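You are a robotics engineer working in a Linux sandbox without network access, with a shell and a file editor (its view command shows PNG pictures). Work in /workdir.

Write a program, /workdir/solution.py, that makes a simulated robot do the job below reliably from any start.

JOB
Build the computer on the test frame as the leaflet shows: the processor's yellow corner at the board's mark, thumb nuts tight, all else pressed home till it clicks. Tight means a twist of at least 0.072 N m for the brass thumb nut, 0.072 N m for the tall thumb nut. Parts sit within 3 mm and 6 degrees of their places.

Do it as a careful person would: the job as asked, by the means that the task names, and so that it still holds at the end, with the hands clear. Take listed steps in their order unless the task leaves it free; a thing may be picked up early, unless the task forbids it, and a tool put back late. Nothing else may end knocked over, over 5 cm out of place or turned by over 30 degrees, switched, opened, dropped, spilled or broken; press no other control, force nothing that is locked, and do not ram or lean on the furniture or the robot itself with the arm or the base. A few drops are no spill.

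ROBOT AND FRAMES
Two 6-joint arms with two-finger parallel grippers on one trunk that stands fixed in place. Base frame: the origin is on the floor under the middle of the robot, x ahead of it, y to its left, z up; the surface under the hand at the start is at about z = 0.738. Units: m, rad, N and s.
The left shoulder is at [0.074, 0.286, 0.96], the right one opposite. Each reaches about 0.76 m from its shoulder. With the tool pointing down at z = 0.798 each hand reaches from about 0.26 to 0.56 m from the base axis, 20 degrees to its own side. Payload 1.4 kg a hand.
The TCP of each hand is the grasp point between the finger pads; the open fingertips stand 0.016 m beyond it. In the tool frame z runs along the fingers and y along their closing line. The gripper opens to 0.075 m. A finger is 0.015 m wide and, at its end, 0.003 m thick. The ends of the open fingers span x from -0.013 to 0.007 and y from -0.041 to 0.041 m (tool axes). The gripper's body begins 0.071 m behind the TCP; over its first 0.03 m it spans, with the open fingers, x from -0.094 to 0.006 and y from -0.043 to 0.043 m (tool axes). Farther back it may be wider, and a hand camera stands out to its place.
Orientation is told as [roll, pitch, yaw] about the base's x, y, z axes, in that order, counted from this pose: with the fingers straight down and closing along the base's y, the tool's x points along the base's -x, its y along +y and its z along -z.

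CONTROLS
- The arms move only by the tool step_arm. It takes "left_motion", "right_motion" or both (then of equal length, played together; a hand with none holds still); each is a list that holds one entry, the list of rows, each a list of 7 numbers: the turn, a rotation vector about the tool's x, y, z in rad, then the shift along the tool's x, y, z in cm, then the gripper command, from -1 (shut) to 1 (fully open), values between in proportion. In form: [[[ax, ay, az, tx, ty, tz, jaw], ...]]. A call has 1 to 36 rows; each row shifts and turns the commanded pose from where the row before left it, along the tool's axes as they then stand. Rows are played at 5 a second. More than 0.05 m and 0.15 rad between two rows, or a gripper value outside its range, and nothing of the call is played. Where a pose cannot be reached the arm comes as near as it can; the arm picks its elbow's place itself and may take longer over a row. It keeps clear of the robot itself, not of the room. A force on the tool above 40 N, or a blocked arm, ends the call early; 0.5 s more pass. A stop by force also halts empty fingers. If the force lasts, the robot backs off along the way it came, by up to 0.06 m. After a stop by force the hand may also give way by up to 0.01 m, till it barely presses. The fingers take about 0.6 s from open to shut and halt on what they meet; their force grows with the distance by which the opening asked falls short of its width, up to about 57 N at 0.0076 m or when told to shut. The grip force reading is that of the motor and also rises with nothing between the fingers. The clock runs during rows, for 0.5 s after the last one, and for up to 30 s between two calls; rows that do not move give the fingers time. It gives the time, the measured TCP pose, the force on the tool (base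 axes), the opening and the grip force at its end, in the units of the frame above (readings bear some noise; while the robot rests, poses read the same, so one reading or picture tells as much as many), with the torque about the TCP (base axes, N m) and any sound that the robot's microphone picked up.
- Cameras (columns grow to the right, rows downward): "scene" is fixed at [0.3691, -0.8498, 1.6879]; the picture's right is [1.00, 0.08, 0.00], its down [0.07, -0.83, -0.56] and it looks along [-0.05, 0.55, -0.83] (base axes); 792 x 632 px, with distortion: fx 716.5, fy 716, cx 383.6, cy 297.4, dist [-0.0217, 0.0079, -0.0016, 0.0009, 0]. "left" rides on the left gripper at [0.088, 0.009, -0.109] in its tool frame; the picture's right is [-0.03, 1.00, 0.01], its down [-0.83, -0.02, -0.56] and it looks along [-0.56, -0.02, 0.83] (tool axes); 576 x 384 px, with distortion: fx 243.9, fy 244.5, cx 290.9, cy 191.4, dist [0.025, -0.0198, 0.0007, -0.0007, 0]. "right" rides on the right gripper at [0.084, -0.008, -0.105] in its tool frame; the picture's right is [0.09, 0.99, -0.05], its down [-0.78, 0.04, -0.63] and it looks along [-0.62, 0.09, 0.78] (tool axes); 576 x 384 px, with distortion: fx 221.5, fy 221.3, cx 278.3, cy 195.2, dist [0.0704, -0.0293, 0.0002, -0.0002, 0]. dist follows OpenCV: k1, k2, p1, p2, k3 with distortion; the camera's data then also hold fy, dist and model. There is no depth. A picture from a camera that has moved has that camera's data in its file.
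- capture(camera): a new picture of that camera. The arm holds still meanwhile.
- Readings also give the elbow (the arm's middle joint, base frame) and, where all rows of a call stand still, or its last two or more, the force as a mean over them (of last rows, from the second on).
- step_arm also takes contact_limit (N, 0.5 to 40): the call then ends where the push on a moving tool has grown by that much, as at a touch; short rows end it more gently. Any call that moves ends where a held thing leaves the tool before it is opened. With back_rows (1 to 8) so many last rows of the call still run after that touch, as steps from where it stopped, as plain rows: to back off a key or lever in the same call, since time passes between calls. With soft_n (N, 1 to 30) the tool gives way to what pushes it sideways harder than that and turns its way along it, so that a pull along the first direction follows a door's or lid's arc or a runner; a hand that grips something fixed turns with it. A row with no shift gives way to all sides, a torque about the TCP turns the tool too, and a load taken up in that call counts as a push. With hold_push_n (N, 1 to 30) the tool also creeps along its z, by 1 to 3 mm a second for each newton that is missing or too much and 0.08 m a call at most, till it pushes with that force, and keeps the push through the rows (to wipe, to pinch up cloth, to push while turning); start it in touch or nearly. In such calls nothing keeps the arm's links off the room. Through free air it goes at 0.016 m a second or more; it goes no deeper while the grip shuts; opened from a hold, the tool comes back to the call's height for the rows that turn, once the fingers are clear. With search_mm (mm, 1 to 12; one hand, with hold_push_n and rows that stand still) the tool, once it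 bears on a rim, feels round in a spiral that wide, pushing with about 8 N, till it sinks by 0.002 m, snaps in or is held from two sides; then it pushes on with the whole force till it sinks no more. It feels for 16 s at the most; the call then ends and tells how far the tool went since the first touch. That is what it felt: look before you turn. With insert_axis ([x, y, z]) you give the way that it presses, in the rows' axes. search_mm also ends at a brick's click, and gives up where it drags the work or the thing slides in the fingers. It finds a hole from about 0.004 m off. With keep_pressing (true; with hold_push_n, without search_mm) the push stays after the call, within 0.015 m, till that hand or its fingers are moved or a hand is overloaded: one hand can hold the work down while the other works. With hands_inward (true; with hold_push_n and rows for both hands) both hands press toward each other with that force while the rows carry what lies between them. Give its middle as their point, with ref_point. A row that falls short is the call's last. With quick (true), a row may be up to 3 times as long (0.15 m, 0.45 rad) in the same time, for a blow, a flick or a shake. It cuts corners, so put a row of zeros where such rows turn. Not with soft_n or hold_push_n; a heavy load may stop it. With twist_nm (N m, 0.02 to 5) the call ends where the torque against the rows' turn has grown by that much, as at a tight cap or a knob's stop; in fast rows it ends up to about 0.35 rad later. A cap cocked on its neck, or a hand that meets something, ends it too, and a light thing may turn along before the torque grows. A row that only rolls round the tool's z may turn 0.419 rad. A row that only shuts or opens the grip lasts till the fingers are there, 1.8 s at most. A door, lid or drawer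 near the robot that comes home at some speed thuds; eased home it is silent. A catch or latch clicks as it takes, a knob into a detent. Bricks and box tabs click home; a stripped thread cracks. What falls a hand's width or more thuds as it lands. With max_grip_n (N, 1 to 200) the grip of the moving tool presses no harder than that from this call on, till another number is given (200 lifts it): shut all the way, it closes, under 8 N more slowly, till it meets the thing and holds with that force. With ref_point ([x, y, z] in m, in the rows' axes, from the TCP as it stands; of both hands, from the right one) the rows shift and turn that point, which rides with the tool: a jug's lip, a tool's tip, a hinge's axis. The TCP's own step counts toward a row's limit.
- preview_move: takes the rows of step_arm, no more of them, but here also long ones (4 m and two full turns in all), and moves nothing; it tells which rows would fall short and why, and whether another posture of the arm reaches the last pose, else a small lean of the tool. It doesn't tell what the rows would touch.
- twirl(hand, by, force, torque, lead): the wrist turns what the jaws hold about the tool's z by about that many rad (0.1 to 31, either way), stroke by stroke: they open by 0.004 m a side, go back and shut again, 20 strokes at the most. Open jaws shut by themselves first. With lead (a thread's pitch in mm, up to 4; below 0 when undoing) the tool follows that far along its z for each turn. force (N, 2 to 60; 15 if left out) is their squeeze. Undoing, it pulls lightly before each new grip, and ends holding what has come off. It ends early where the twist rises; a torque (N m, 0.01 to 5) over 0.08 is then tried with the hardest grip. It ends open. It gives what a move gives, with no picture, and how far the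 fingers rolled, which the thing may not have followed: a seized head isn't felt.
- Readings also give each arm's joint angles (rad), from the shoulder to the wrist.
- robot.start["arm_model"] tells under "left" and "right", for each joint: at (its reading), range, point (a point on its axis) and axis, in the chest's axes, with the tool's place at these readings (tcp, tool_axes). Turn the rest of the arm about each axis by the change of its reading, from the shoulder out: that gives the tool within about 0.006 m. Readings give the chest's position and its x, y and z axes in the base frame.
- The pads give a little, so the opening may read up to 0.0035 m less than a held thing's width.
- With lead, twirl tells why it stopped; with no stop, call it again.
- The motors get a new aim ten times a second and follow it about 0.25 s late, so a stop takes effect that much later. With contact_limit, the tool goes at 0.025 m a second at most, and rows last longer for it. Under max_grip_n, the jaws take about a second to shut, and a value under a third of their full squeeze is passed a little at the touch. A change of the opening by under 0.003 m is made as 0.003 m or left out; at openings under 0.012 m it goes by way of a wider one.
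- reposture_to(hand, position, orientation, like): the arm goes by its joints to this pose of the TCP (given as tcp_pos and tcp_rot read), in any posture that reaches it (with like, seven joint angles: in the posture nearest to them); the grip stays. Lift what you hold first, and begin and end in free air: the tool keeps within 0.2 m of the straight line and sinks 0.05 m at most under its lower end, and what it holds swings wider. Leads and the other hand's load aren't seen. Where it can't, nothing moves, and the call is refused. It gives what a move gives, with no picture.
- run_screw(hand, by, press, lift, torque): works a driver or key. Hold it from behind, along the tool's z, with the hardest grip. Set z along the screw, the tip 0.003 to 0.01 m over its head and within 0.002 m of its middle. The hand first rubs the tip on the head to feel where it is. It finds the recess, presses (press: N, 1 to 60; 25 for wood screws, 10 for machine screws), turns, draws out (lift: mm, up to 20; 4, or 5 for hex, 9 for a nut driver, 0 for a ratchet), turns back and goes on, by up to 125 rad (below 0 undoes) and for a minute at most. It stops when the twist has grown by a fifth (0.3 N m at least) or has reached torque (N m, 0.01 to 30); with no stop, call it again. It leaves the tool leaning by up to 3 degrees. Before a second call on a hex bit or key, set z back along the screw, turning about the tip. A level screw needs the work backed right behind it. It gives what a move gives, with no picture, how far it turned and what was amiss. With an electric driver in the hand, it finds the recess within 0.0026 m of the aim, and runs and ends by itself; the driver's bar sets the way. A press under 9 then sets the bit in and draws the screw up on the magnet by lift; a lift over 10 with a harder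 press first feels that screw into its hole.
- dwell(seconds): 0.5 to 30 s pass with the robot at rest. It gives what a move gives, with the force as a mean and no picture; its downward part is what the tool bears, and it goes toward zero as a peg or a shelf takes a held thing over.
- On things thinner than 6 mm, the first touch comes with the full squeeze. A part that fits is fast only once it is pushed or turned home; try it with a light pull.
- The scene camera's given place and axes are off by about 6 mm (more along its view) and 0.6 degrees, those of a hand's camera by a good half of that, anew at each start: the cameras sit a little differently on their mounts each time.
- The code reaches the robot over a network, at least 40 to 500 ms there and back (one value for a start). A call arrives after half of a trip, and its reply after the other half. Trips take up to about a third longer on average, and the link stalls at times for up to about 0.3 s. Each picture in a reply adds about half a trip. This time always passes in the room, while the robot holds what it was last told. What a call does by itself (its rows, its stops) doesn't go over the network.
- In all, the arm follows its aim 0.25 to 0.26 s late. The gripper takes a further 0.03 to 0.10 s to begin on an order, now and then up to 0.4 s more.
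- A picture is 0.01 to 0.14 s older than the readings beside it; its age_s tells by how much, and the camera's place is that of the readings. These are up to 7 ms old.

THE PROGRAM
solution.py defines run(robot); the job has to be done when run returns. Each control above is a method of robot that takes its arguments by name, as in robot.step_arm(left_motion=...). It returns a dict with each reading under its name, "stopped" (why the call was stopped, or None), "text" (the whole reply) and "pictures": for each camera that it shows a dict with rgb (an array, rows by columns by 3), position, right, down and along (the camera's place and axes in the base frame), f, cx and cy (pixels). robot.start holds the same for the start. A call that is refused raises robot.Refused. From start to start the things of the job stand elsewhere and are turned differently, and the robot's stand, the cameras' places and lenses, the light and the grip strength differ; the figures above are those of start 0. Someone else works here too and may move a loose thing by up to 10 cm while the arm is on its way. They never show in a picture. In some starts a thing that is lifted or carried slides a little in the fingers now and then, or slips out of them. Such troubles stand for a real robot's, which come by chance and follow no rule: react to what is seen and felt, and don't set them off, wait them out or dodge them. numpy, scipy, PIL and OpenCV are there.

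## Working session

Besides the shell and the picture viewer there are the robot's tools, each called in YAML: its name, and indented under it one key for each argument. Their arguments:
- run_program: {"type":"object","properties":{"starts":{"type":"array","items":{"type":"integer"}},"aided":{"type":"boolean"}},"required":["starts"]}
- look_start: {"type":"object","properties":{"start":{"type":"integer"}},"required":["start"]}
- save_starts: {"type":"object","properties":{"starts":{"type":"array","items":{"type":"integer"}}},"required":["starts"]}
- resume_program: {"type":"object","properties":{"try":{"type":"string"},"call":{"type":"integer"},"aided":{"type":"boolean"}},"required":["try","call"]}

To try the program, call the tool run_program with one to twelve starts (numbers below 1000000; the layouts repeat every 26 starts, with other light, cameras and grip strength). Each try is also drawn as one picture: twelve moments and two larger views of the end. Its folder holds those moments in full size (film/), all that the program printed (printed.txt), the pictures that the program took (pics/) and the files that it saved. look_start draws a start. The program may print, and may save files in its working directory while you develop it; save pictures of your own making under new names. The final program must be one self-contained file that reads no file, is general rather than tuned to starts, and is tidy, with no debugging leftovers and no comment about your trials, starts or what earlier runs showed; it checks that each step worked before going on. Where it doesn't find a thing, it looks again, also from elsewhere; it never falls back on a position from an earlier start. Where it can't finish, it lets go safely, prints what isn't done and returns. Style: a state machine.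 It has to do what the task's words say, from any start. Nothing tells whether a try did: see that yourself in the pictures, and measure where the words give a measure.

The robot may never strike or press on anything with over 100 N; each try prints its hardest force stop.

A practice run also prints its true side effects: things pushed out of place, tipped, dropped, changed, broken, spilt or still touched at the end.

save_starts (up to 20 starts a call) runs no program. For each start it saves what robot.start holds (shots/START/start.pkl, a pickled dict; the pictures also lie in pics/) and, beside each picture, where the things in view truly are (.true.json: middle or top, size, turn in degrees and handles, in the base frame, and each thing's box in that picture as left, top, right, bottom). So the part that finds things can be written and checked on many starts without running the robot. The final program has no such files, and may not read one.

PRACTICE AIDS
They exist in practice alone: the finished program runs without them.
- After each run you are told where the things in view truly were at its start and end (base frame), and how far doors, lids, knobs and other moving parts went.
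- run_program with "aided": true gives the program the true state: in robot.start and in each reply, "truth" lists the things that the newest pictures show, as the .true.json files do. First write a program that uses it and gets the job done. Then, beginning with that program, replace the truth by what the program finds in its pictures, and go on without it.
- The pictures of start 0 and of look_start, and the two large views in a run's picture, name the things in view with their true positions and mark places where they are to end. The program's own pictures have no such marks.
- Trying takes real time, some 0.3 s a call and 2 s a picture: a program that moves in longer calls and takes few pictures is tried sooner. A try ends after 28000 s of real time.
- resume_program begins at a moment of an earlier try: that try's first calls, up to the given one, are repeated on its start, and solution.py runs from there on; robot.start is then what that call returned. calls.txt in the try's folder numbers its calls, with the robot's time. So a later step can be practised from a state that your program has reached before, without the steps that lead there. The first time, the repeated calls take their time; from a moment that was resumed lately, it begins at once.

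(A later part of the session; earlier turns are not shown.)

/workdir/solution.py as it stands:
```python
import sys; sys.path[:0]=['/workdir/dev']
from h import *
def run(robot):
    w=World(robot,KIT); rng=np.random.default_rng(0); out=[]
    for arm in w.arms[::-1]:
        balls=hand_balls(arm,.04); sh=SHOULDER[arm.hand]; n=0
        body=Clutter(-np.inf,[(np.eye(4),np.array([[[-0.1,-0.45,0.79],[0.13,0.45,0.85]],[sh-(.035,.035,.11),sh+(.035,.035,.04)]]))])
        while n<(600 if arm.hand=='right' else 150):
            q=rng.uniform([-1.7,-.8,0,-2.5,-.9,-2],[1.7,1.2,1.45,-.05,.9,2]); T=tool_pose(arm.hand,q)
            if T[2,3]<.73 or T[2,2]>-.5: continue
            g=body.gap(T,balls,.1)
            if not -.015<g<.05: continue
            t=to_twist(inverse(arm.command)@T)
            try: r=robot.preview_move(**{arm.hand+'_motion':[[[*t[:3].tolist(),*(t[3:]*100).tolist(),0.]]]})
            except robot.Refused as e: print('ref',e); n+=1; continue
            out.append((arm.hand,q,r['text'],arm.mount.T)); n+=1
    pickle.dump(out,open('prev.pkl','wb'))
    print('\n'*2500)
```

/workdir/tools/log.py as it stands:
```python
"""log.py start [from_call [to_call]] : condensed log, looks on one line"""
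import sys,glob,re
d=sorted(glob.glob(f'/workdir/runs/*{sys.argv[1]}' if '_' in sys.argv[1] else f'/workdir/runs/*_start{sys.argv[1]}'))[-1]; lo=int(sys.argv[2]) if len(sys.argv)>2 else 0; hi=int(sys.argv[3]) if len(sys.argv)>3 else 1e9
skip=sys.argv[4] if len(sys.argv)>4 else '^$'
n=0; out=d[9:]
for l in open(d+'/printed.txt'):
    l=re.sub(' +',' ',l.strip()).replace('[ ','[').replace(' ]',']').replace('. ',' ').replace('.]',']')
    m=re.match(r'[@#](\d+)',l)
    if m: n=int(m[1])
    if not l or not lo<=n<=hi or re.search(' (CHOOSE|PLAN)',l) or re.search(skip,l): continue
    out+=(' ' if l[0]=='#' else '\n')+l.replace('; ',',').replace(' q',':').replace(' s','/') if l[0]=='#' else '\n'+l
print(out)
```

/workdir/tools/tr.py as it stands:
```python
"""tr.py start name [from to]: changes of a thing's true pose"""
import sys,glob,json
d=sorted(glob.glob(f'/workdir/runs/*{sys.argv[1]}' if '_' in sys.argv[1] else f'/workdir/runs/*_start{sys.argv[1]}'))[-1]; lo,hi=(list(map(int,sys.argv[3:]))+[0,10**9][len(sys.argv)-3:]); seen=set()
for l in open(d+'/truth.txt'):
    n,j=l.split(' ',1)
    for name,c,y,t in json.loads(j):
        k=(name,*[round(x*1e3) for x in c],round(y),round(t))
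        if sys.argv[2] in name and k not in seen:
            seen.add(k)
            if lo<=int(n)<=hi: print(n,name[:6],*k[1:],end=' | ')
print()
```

View /workdir/v/a.png

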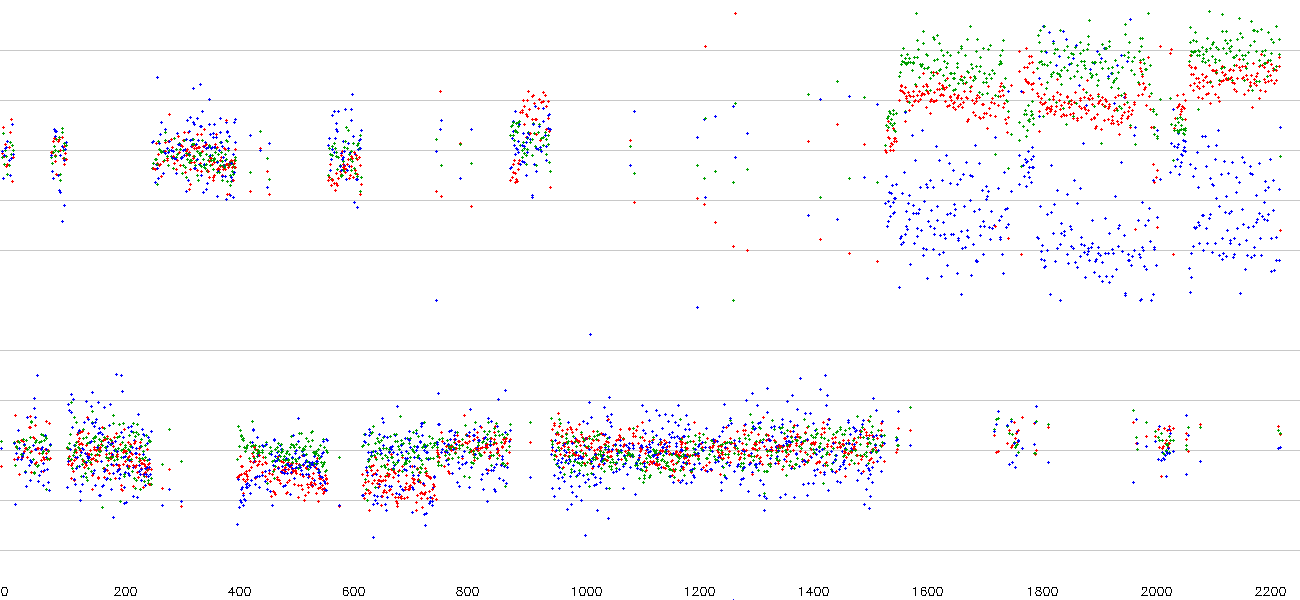

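```bash
cd /workdir && python tools/tr.py 260 proces 790 900; python tools/tr.py 260 mainb 60 1700;  python tools/log.py 260 793 826 | cut -c1-200; cat src/d_vision.py | sed -n 1,358p
```

```text
791 proces 354 -302 751 -100 0 | 793 proces 352 -302 780 -100 0 | 795 proces 432 -79 786 171 1 | 798 proces 432 -79 775 171 0 | 802 proces 437 -76 772 171 0 | 805 proces 428 -81 772 170 1 | 809 proces 432 -79 771 171 1 | 813 proces 438 -76 772 171 0 | 817 proces 428 -81 772 171 1 | 821 proces 433 -78 771 171 1 | 826 proces 433 -79 769 170 0 | 884 proces 433 -79 769 171 0 | 
67 mainbo 435 177 783 -168 0 | 69 mainbo 436 -64 808 169 1 | 71 mainbo 435 -68 796 169 0 | 74 mainbo 433 -66 789 170 1 | 80 mainbo 432 -69 778 169 0 | 84 mainbo 432 -68 778 169 0 | 112 mainbo 432 -68 778 170 0 | 202 mainbo 431 -68 778 170 0 | 232 mainbo 431 -67 778 170 0 | 241 mainbo 430 -67 778 171 0 | 372 mainbo 430 -67 778 170 0 | 1108 mainbo 429 -67 778 170 0 | 1149 mainbo 429 -67 778 171 0 | 1183 mainbo 429 -68 778 171 0 | 1641 mainbo 429 -68 778 170 0 | 1664 mainbo 428 -68 778 170 0 | 1694 mainbo 428 -69 778 170 0 | 
runs/048_start260 #793 r proce:74/0
held [-0 -0.2 -0.8] c517
@793 t1447 real1559 INSERT processor #795 r mainb:69/4,test:83/1,proce:70/1 #798 r mainb:70/10,test:81/0,proce:67/1 #802 r mainb:66/7,test:80/1,proce:69/6
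peck 0.0 0.0 [-10.3 13.8 0.8 -3.9 -3 2.2] #805 r mainb:71/7,test:82/2,proce:58/4
peck -0.0 0.0 [6.2 -7.5 -2.8 4.6 3.6 2] #809 r mainb:70/6,test:79/1,proce:72/7 #810 l mainb:51/4,test:68/5,proce:47/0
peck 0.0 -0.0 [4.3 -4 0.5 0.9 0.9 1.5] #813 r mainb:68/6,test:79/1,proce:69/13 #814 l mainb:52/2,test:67/2,proce:53/1
peck 0.0 0.0 [-9 10.9 -1.7 -3.9 -3 2] #817 r mainb:72/5,test:82/1,proce:63/7 #818 l mainb:51/1,test:67/2,proce NO:38/1
peck -0.0 -0.0 [6.4 -8.5 1 4.4 3.5 1.9] #821 r mainb:69/3,test:80/1,proce:73/6 #822 l mainb:51/1,test:68/2,proce:45/0
peck 0.0 -0.0 [2 -2.5 0.8 -0.2 -0.2 1.5]
@825 t1495 real1657 CHECK processor #826 r mainb:70/7,test:83/0,proce:76/4
sits [22.1 12.7 -0 0.1 0.4 1.5]
@826 t1495 real1658 TAKE storage module 0.0 R0[0,0,10]=


# ---------------------------------------------------------------------------------------------
# Pictures, and fitting a shape's edges to them
# ---------------------------------------------------------------------------------------------

def colour_features(rgb):
    r, g, b = np.moveaxis(np.log(np.maximum(rgb, 0) + np.float32(8)), -1, 0)
    return np.stack([np.log(np.maximum(rgb, 0).mean(-1) + np.float32(8)), r - g, b - g], -1)


class View:
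    """An undistorted picture. Poses handed to its methods are in the camera's axes.

    tint is the camera's colour cast; wood is the table's colour as last seen, if it has been."""

    def __init__(self, picture, tint, wood):
        self.focal = np.array([picture["f"], picture["fy"]])
        self.centre = np.array([picture["cx"], picture["cy"]])
        self.size = np.array(picture["rgb"].shape[1::-1])
        lens = np.array([[self.focal[0], 0, self.centre[0]], [0, self.focal[1], self.centre[1]], [0, 0, 1]])
        u, v = cv2.initUndistortRectifyMap(lens, np.array(picture["dist"]), None, lens,
                                           tuple(map(int, self.size)), cv2.CV_32FC1)
        self.rgb = cv2.remap(np.float32(picture["rgb"] / tint), u, v, cv2.INTER_CUBIC, borderMode=cv2.BORDER_REPLICATE)
        self.valid = np.pad(((u > 3) & (v > 4) & (u < self.size[0] - 4) & (v < self.size[1] - 4))[3:-3, 3:-3], 3)
        self.features = colour_features(cv2.GaussianBlur(self.rgb, (0, 0), 0.6))
        some = self.features[10:260:3, ::3].reshape(-1, 3)
        if wood is None:
            warmth = some[:, 1] - some[:, 2]
            wood = np.median(some[warmth > 0.6 * np.percentile(warmth, 90)], 0)
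        wooden = some[(abs(some - wood)[:, 1:] < 0.12).all(1)]
        self.wood = np.median(wooden, 0) if len(wooden) > 1500 else wood
        self.palette = np.array(list(PALETTE.values()), np.float32)
        self.palette[:, 0] += self.wood[0]
        self.palette[0, :3] = self.wood

    def project(self, points):
        return points[..., :2] / np.maximum(points[..., 2:], 1e-3) * self.focal + self.centre

    def rays(self, pixels):
        flat = (pixels - self.centre) / self.focal
        return np.concatenate([flat, np.ones_like(flat[..., :1])], -1)

    def cells(self, pixels):
        """Row and column indices of pixels, kept within the picture."""
        whole = np.clip(pixels + 0.5, 0, self.size - 1).astype(int)
        return whole[..., 1], whole[..., 0]

    def sample(self, pixels):
        return cv2.remap(self.rgb, pixels.astype(np.float32), None, cv2.INTER_LINEAR,
                         borderMode=cv2.BORDER_REPLICATE)

    def odds(self, features, material):
        """Likelihood of colours under a material, against a colour that may be anything."""
        entry = self.palette[material]
        distance = sum(np.square((features[..., k] - entry[..., k]) / entry[..., k + 3]) for k in range(3))
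        return 0.12 / entry[..., 3:].prod(-1) / np.square(np.square(1 + distance / 5))

    def likeness(self, features, material):
        return np.log(self.odds(features, material))

    def wooden(self, features):
        return (abs(features - self.wood + (0.1, 0, 0.02)) < (0.6, 0.08, 0.09)).all(-1)

    def uncovered(self, bodies):
        """Mask of the pixels at which none of these (shape, pose) bodies shows."""
        mask = np.uint8(self.valid)
        for shape, T in bodies:
            for block in shape.blocks:
                corners = apply(T, np.array(list(itertools.product(*block.T))))
                if corners[:, 2].max() > 0.01:
                    corners[:, 2] = np.maximum(corners[:, 2], 0.01)
                    cv2.fillConvexPoly(mask, cv2.convexHull(np.int32(self.project(corners).round())), 0)
        return mask

    def cast(self, bodies, pixels):
        """For each pixel: which of the (shape, pose) bodies shows there (-1: none), its face and material."""
        rays = self.rays(pixels.reshape(-1, 2))
        nearest, body = np.zeros(len(rays)), np.full(len(rays), -1)
        face, material = np.zeros(len(rays), int), np.zeros(len(rays), int)
        directions = unit(rays)
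        for number, (shape, T) in enumerate(bodies):
            middle = T[:3, :3] @ shape.middle + T[:3, 3]
            near = np.flatnonzero(middle @ middle - np.square(directions @ middle) < shape.radius ** 2)
            if len(near):
                nearness, met = shape.cast(inverse(T)[:3, 3], rays[near] @ T[:3, :3])
                nearer = nearness > nearest[near]
                k = near[nearer]
                nearest[k], body[k], face[k] = nearness[nearer], number, met[nearer]
                material[k] = shape.material[met[nearer]]
        return tuple(a.reshape(pixels.shape[:-1]) for a in (body, face, material))


class Outline:
    """Points on the edges of a shape that show in a view, each with the picture's edges near it."""

    def __init__(self, view, shape, T, others, reach, limit=450):
        self.view = view
        self.spread_points(shape, T, limit)
        if len(self.points):
            self.keep_clear_points(shape, T, others)
        if len(self.points):
            self.find_edges(reach)

    def select(self, keep):
        for name in ("points", "pixels", "normals", "edge", "along"):
            setattr(self, name, getattr(self, name)[keep])

    def spread_points(self, shape, T, limit):
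        view = self.view
        front = (shape.normals @ inverse(T)[:3, 3] > shape.offsets)[shape.sides]
        edges = np.flatnonzero((front.any(1) & shape.sharp) | (front[:, 0] != front[:, 1]))
        ends = apply(T, shape.ends[edges])
        ahead = ends[:, :, 2].min(1) > 0.01
        edges, ends = edges[ahead], ends[ahead]
        spans = np.diff(view.project(ends), axis=1)[:, 0]
        lengths = np.minimum(norm(spans), 500)
        total = np.cumsum(lengths)
        self.spacing = max(1.5, lengths.sum() / (2 * limit))
        stations = np.arange(self.spacing / 2, lengths.sum(), self.spacing)
        k = np.minimum(np.searchsorted(total, stations), len(edges) - 1)
        share = 1 - (total[k] - stations) / lengths[k]
        self.along = share * ends[k, 0, 2] / (share * ends[k, 0, 2] + (1 - share) * ends[k, 1, 2])
        self.edge = edges[k]
        a, b = shape.ends[self.edge, 0], shape.ends[self.edge, 1]
        self.points = a + (b - a) * self.along[:, None]
        self.pixels = view.project(apply(T, self.points))
        self.normals = unit(spans[k]) @ np.array([[0, 1.0], [-1.0, 0]])
        self.select(view.valid[view.cells(self.pixels)])

    def keep_clear_points(self, shape, T, others):
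        """Drop points that are hidden, lie on a seam, or have another edge right beside them."""
        probes = self.pixels[:, None] + np.array([-1.9, -0.15, 0.15, 1.9])[:, None] * self.normals[:, None]
        body, face, material = self.view.cast([(shape, T), *others], probes)
        face = np.where(body == 0, face, 0)
        own = (body == 0) & (shape.owner[face] == shape.owner[shape.sides[self.edge, :1]])
        alike = material[:, 1] == material[:, 2]
        flush = (body[:, 1] == body[:, 2]) & ((shape.normals[face[:, 1]] * shape.normals[face[:, 2]]).sum(1) > 0.8)
        clean = (material[:, 0] == material[:, 1]) & (material[:, 2] == material[:, 3])
        broad = (face[:, 0] == face[:, 1]) & (face[:, 2] == face[:, 3])
        keep = (own[:, 1] | own[:, 2]) & clean & ~(alike & (flush | ~broad))
        self.select(keep)
        self.materials = material[keep, 1:3]
        self.outward = own[keep, 1].astype(float) - own[keep, 2]
        self.trust = np.where(alike[keep] | (self.materials == MATERIAL["mirror"]).any(1), 0.25, 1.0)

    def find_edges(self, reach):
        """The few likeliest edges across each point: their offsets (px) and how well they suit."""
        view = self.view
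        offsets = np.arange(-int(reach) - 3, int(reach) + 4)
        line = self.pixels[:, None] + offsets[:, None] * self.normals[:, None]
        beside = (self.normals @ np.array([[0, 1.0], [-1.0, 0]]))[:, None]
        rgb = (view.sample(line - beside) + view.sample(line) + view.sample(line + beside)) / 3
        slope = norm(rgb[:, 2:] - rgb[:, :-2])
        before, here, after = slope[:, :-2], slope[:, 1:-1], slope[:, 2:]
        features = colour_features(rgb)
        one, other = (view.likeness(features, self.materials[:, k, None]) for k in (0, 1))
        leaning = np.clip(one - other, -3, 3)
        suits = 1 / (1 + np.exp(leaning[:, 4:] - leaning[:, :-4]))
        for side in (one[:, :-4], other[:, 4:]):
            suits *= 0.3 + 0.7 / (1 + np.exp(-side - 1))
        contrast = here / (rgb[:, 2:-2].mean(-1) + 25)
        merit = suits * contrast ** 2 / (contrast ** 2 + 0.15 ** 2) * ((here >= before) & (here > after))
        place = offsets[2:-2] + np.clip(0.5 * (after - before) / np.maximum(2 * here - before - after, 1e-6), -1, 1)
        best = np.argsort(-merit, axis=1)[:, :4]
        self.offsets, self.merit = np.take_along_axis(place, best, 1), np.take_along_axis(merit, best, 1)

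    def pull(self, T, blur):
        """How far the picture's edges lie from the points at pose T (px), and how sure each is."""
        moved = ((self.view.project(apply(T, self.points)) - self.pixels) * self.normals).sum(1)
        misses = self.offsets - moved[:, None]
        votes = self.merit * np.exp(-0.5 * np.square(misses / blur))
        total = votes.sum(1)
        return (votes * misses).sum(1) / (total + 1e-9), total / (total + 0.15)

    def motion(self, T):
        """Pixels that each point moves across its edge for a twist of the shape in its own axes."""
        seen = apply(T, self.points)
        across = self.normals * self.view.focal / seen[:, 2:]
        direction = np.c_[across, -(across * seen[:, :2]).sum(1) / seen[:, 2]] @ T[:3, :3]
        return np.c_[np.cross(self.points, direction), direction]

    def weights(self, sure):
        """Points on one edge err together, so a long edge counts for little more than a short one."""
        company = np.minimum(np.bincount(self.edge, sure)[self.edge], 50 / self.spacing)
        return sure * self.trust / (0.3 ** 2 + company * 0.2 ** 2)

    def equations(self, T, blur):
        """Normal equations for a twist of the pose. The outline as a whole may look a little fat or thin."""
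        miss, sure = self.pull(T, blur)
        rows = np.c_[self.motion(T), self.outward]
        weighted = rows.T * self.weights(sure) / max(1.0, blur)
        H, g = weighted @ rows, weighted @ miss
        link = H[:6, 6] / (H[6, 6] + 1 / 0.2 ** 2)
        return H[:6, :6] - np.outer(link, H[6, :6]), g[:6] - link * g[6]

    def agreement(self, T):
        """Share of the outline that the picture bears out."""
        return float(self.pull(T, 0.8)[1] @ self.trust / (self.trust.sum() + 2))


class Fit:
    """Pose of a shape in a view, refined from a guess with a given spread (covariance of its twist)."""

    def __init__(self, view, shape, guess, spread, others=(), reaches=(8, 4, 2)):
        self.pose, self.information, self.quality, self.length = guess, np.zeros((6, 6)), 0.0, 0.0
        self.gradient, self.radius = np.zeros(6), shape.radius
        prior = np.linalg.inv(spread)
        for reach in reaches:
            self.outline = Outline(view, shape, self.pose, others, reach, 450 if reach < 4 else 250)
            if len(self.outline.points) < 6:
                return
            for blur in np.geomspace(0.6 * reach, max(0.2 * reach, 0.6), 5):
                H, g = self.outline.equations(self.pose, blur)
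                step = np.linalg.solve(H + prior, g - prior @ to_twist(inverse(guess) @ self.pose))
                self.pose = self.pose @ from_twist(step)
        self.information, self.gradient = H, g - H @ step
        self.quality = self.outline.agreement(self.pose)
        self.length = self.outline.trust.sum() * self.outline.spacing

    def resize(self, shape):
        """A larger shape looks the same from as much farther away."""
        self.pose, self.radius = pose(self.pose[:3, :3], self.pose[:3, 3] * shape.radius / self.radius), shape.radius


def search(view, shape, guess, doubt, others):
    """The best of as many fits, from scattered guesses, as the doubt about the pose calls for."""
    middle = adjoint(shift(-shape.middle)) @ doubt @ adjoint(shift(-shape.middle)).T
    astray = np.sqrt(np.trace(middle[3:, 3:]) + np.trace(middle[:3, :3]) * shape.radius ** 2 / 3)
    pixels = astray * view.focal[0] / max(norm(apply(guess, shape.middle[None])[0]), 0.05)
    reaches = [reach for reach in (20, 10) if reach < 2.5 * pixels] + [5, 3, 2]
    scatter = np.random.default_rng(0).normal(size=(int(min(pixels, 16)), 6)) @ np.linalg.cholesky(doubt).T
    best = Fit(view, shape, guess, doubt, others, reaches)
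    for twist in scatter[2:]:
        if best.quality > 0.6 or not best.length:
            break
        fit = Fit(view, shape, guess @ from_twist(0.8 * twist), doubt, others, reaches)
        best = max(best, fit, key=lambda f: f.quality)
    return best


# ---------------------------------------------------------------------------------------------
# Spotting a part anywhere on the table by the pattern of its colours
# ---------------------------------------------------------------------------------------------

CELLS, SPAN = 20, 1.25
ELEVATIONS = np.array([24, 31, 40, 50, 62, 78]) * DEG


def square_grid(count):
    line = ((np.arange(count) + 0.5) * 2 / count - 1) * SPAN
    return np.stack(np.meshgrid(line, line), -1).reshape(-1, 2)


def telling_materials(shape):
    return np.setdiff1d(shape.material, [MATERIAL["mirror"]])


def memberships(view, features, materials):
    """For each colour, how likely it is each of these materials rather than the table or something else."""
    odds = [view.odds(features, material) for material in materials]
    total = sum(odds) + view.odds(features, 0) + 1
    return np.stack([one / total for one in odds], -1)


def contrast_weights(labels, counted):
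    """Weights that score 1 where each material shows just at its labels, among the cells that are counted."""
    labels = labels * counted[:, None]
    centred = (labels - labels.sum(0) / max(counted.sum(), 1)) * counted[:, None]
    shares = np.sqrt(labels.sum(0))
    return centred / np.maximum((centred * labels).sum(0), 1) * shares / max(shares.sum(), 1)


@functools.cache
def stencils(kind, rest, elevation, remoteness):
    """Ways round in which a part may rest ahead of a camera, and the weights that pick each out.

    remoteness is the distance in radii of the part."""
    shape, materials = kind.shape, telling_materials(kind.shape)
    ways = yaws(36)[:max(36 // len(kind.turns), 1) if abs(kind.rests[rest][2, 2]) > 0.9 else 36] @ kind.rests[rest]
    sine, cosine = np.sin(elevation), np.cos(elevation)
    axes = np.array([[0, -1, 0], [-sine, 0, -cosine], [cosine, 0, -sine]])
    rays = np.c_[square_grid(2 * CELLS), np.full(4 * CELLS ** 2, remoteness)] @ axes
    weights = []
    for way in ways[:, :3, :3]:
        nearness, face = shape.cast(shape.middle - remoteness * shape.radius * axes[2] @ way, rays @ way)
        shown = np.where(nearness > 0, shape.material[face], 0)[:, None] == np.r_[materials, MATERIAL["mirror"]]
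        labels = shown.reshape(CELLS, 2, CELLS, 2, -1).mean((1, 3))
        counted = (cv2.dilate(labels.sum(-1), np.ones((5, 5))) > 0.3) & (labels[..., -1] < 0.5)
        weights.append(contrast_weights(labels[..., :-1].reshape(CELLS ** 2, -1), counted.ravel()).ravel())
    return ways, np.array(weights, np.float32)


def likely_poses(view, camera, kind, size, rests, level, open_pixels, ground):
    """Poses in which a part may be resting at a level, the likeliest first, for a camera at a pose.

    The part has to show at open pixels, with some pixels of ground about it."""
    shape = kind.shape.scaled(size)
    shares = memberships(view, view.features, telling_materials(shape)) * open_pixels[..., None]
    wood = (np.float32(ground) - np.float32(0.25)) * open_pixels
    height = camera[2, 3] - level - np.ptp(shape.corners @ kind.rests[rests[0]][2, :3]) / 2
    found, cover = [], shares.sum(-1)
    for elevation in ELEVATIONS if height > 0.03 else ():
        remoteness = max(height / np.sin(elevation) / shape.radius, 1.5)
        cell = view.focal[0] * 2 * SPAN / CELLS / remoteness
        if cell < 0.5:
            continue
        soft = cv2.GaussianBlur(shares, (0, 0), 0.4 * cell).reshape(shares.shape)
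        step, wide = max(int(cell), 2), int(CELLS * cell / 3) + 1
        wider = int(CELLS * cell * (0.8 + 0.025 / shape.radius))
        promising = (cv2.blur(cover, (wide, wide)) > 0.2) & (cv2.blur(wood, (wider, wider)) >= 0)
        rays = unit(view.rays(np.argwhere(promising[::step, ::step])[:, ::-1] * step)) @ camera[:3, :3].T
        slopes = np.arcsin(-rays[:, 2])
        rays = rays[(ELEVATIONS[abs(slopes[:, None] - ELEVATIONS).argmin(1)] == elevation) & (slopes > 21 * DEG)]
        for batch in np.array_split(rays, len(rays) // 1500 + 1) if len(rays) else ():
            right = unit(np.cross(batch, UP))
            axes = (np.stack([right, np.cross(batch, right), batch], 1) @ camera[:3, :3]).astype(np.float32)
            pixels = view.project(np.c_[square_grid(CELLS), np.full(CELLS ** 2, remoteness)].astype(np.float32) @ axes)
            patches = cv2.remap(soft, pixels.astype(np.float32), None, cv2.INTER_NEAREST).reshape(len(batch), -1)
            for rest in rests:
                ways, weights = stencils(kind, rest, elevation, 1 / max(round(1 / remoteness, 1), 0.1))
                scores = patches @ weights.T
                for k in np.argsort(-scores.max(1))[:60]:
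                    way = turn(2, np.arctan2(batch[k, 1], batch[k, 0])) @ ways[scores[k].argmax()]
                    drop = camera[2, 3] - level + ((shape.corners - shape.middle) @ way[2, :3]).min()
                    middle = camera[:3, 3] - batch[k] * drop / batch[k, 2]
                    found.append((scores[k].max(), middle, way, rest))
    chosen = {rest: [] for rest in rests}
    for score, middle, way, rest in sorted(found, key=lambda entry: -entry[0]):
        if score > 0.2 and all(norm((middle - other) @ way[:3, :3] / (shape.high - shape.low + 0.02)) > 0.4 for other in chosen[rest]):
            chosen[rest].append(middle)
            yield shift(middle) @ way @ shift(-shape.middle)


def pixels_around(view, shape, T):
    """A square of pixels that covers a shape and its surroundings."""
    corners = np.clip(view.project(apply(T, shape.corners)), 0, view.size)
    middle, half = (corners.max(0) + corners.min(0)) / 2, np.ptp(corners, axis=0) / 2 + 1
    return (middle + square_grid(48) * half).reshape(48, 48, 2)


def colour_match(view, shape, T, others):
    """How clearly (0 to 1) the colours of a shape stand out at a pose."""
    pixels, materials = pixels_around(view, shape, T), telling_materials(shape)
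    body, _, material = view.cast([(shape, T), *others], pixels)
    counted = cv2.dilate(np.uint8(body == 0), np.ones((9, 9))) * view.valid[view.cells(pixels)] * (material != MATERIAL["mirror"])
    labels = (material[..., None] == materials) & (body == 0)[..., None]
    weights = contrast_weights(labels.reshape(48 * 48, -1), counted.ravel())
    return float(weights.ravel() @ memberships(view, view.features[view.cells(pixels)], materials).ravel())


def lookalike_evidence(view, shape, poses, others):
    """Log likelihoods of poses with much the same outline, from the pixels at which they differ."""
    pixels = pixels_around(view, shape, poses[0])
    materials = np.array([view.cast([(shape, T), *others], pixels)[2] for T in poses])
    differing = (materials != materials[0]).any(0) & view.valid[view.cells(pixels)]
    likeness = np.clip(view.likeness(view.features[view.cells(pixels[differing])], materials[:, differing]), -2, 2)
    return likeness.sum(1) * min(np.prod(pixels[1, 1] - pixels[0, 0]), 1)
```

```bash
cd /workdir && cp dev/stub_full.py solution.py && cat solution.py && wc -l src/* dev/* tools/* && cat src/m_machine.py
```

```text
import sys; sys.path[:0]=['/workdir/dev']
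from run import *
def hook(b,state):
    if b.seat.setbacks>=7 and state is not State.RECOVER: return State.DONE
def run(robot): drive(robot,hook)
    106 src/a_geometry.py
    133 src/b_solids.py
    224 src/c_parts.py
    358 src/d_vision.py
     63 src/e_kinematics.py
    118 src/f_estimate.py
    239 src/g_arm.py
    187 src/h_world.py
    162 src/i_motion.py
    270 src/j_transfer.py
    148 src/k_finding.py
    524 src/l_handling.py
    316 src/m_machine.py
      0 dev/__pycache__
    162 dev/base0.py
      4 dev/core.py
     76 dev/exp.py
     65 dev/fitpart.py
    130 dev/h.py
     56 dev/mfit.py
     42 dev/mock.py
     16 dev/pic.py
     16 dev/plan.py
    146 dev/pmodels.py
     27 dev/reach.py
     17 dev/replay.py
     81 dev/run.py
      5 dev/stub_full.py
     14 dev/sv.py
     34 dev/t2.py
      1 dev/t2.sh
      0 tools/__pycache__
     23 tools/brief.py
      5 tools/build.py
     17 tools/chart.py
     30 tools/draw.py
      2 tools/last.sh
     12 tools/log.py
     13 tools/lv.py
     16 tools/mont.py
     10 tools/mv.py
      9 tools/o.py
     10 tools/o.sh
     19 tools/ortho.py
      9 tools/pecks.py
     12 tools/plot.py
     10 tools/raw.py
      7 tools/strokes.py
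      3 tools/sub.py
     11 tools/tr.py
      8 tools/truth.py
   3966 totalwc: dev/__pycache__: Is a directory
wc: tools/__pycache__: Is a directory
```

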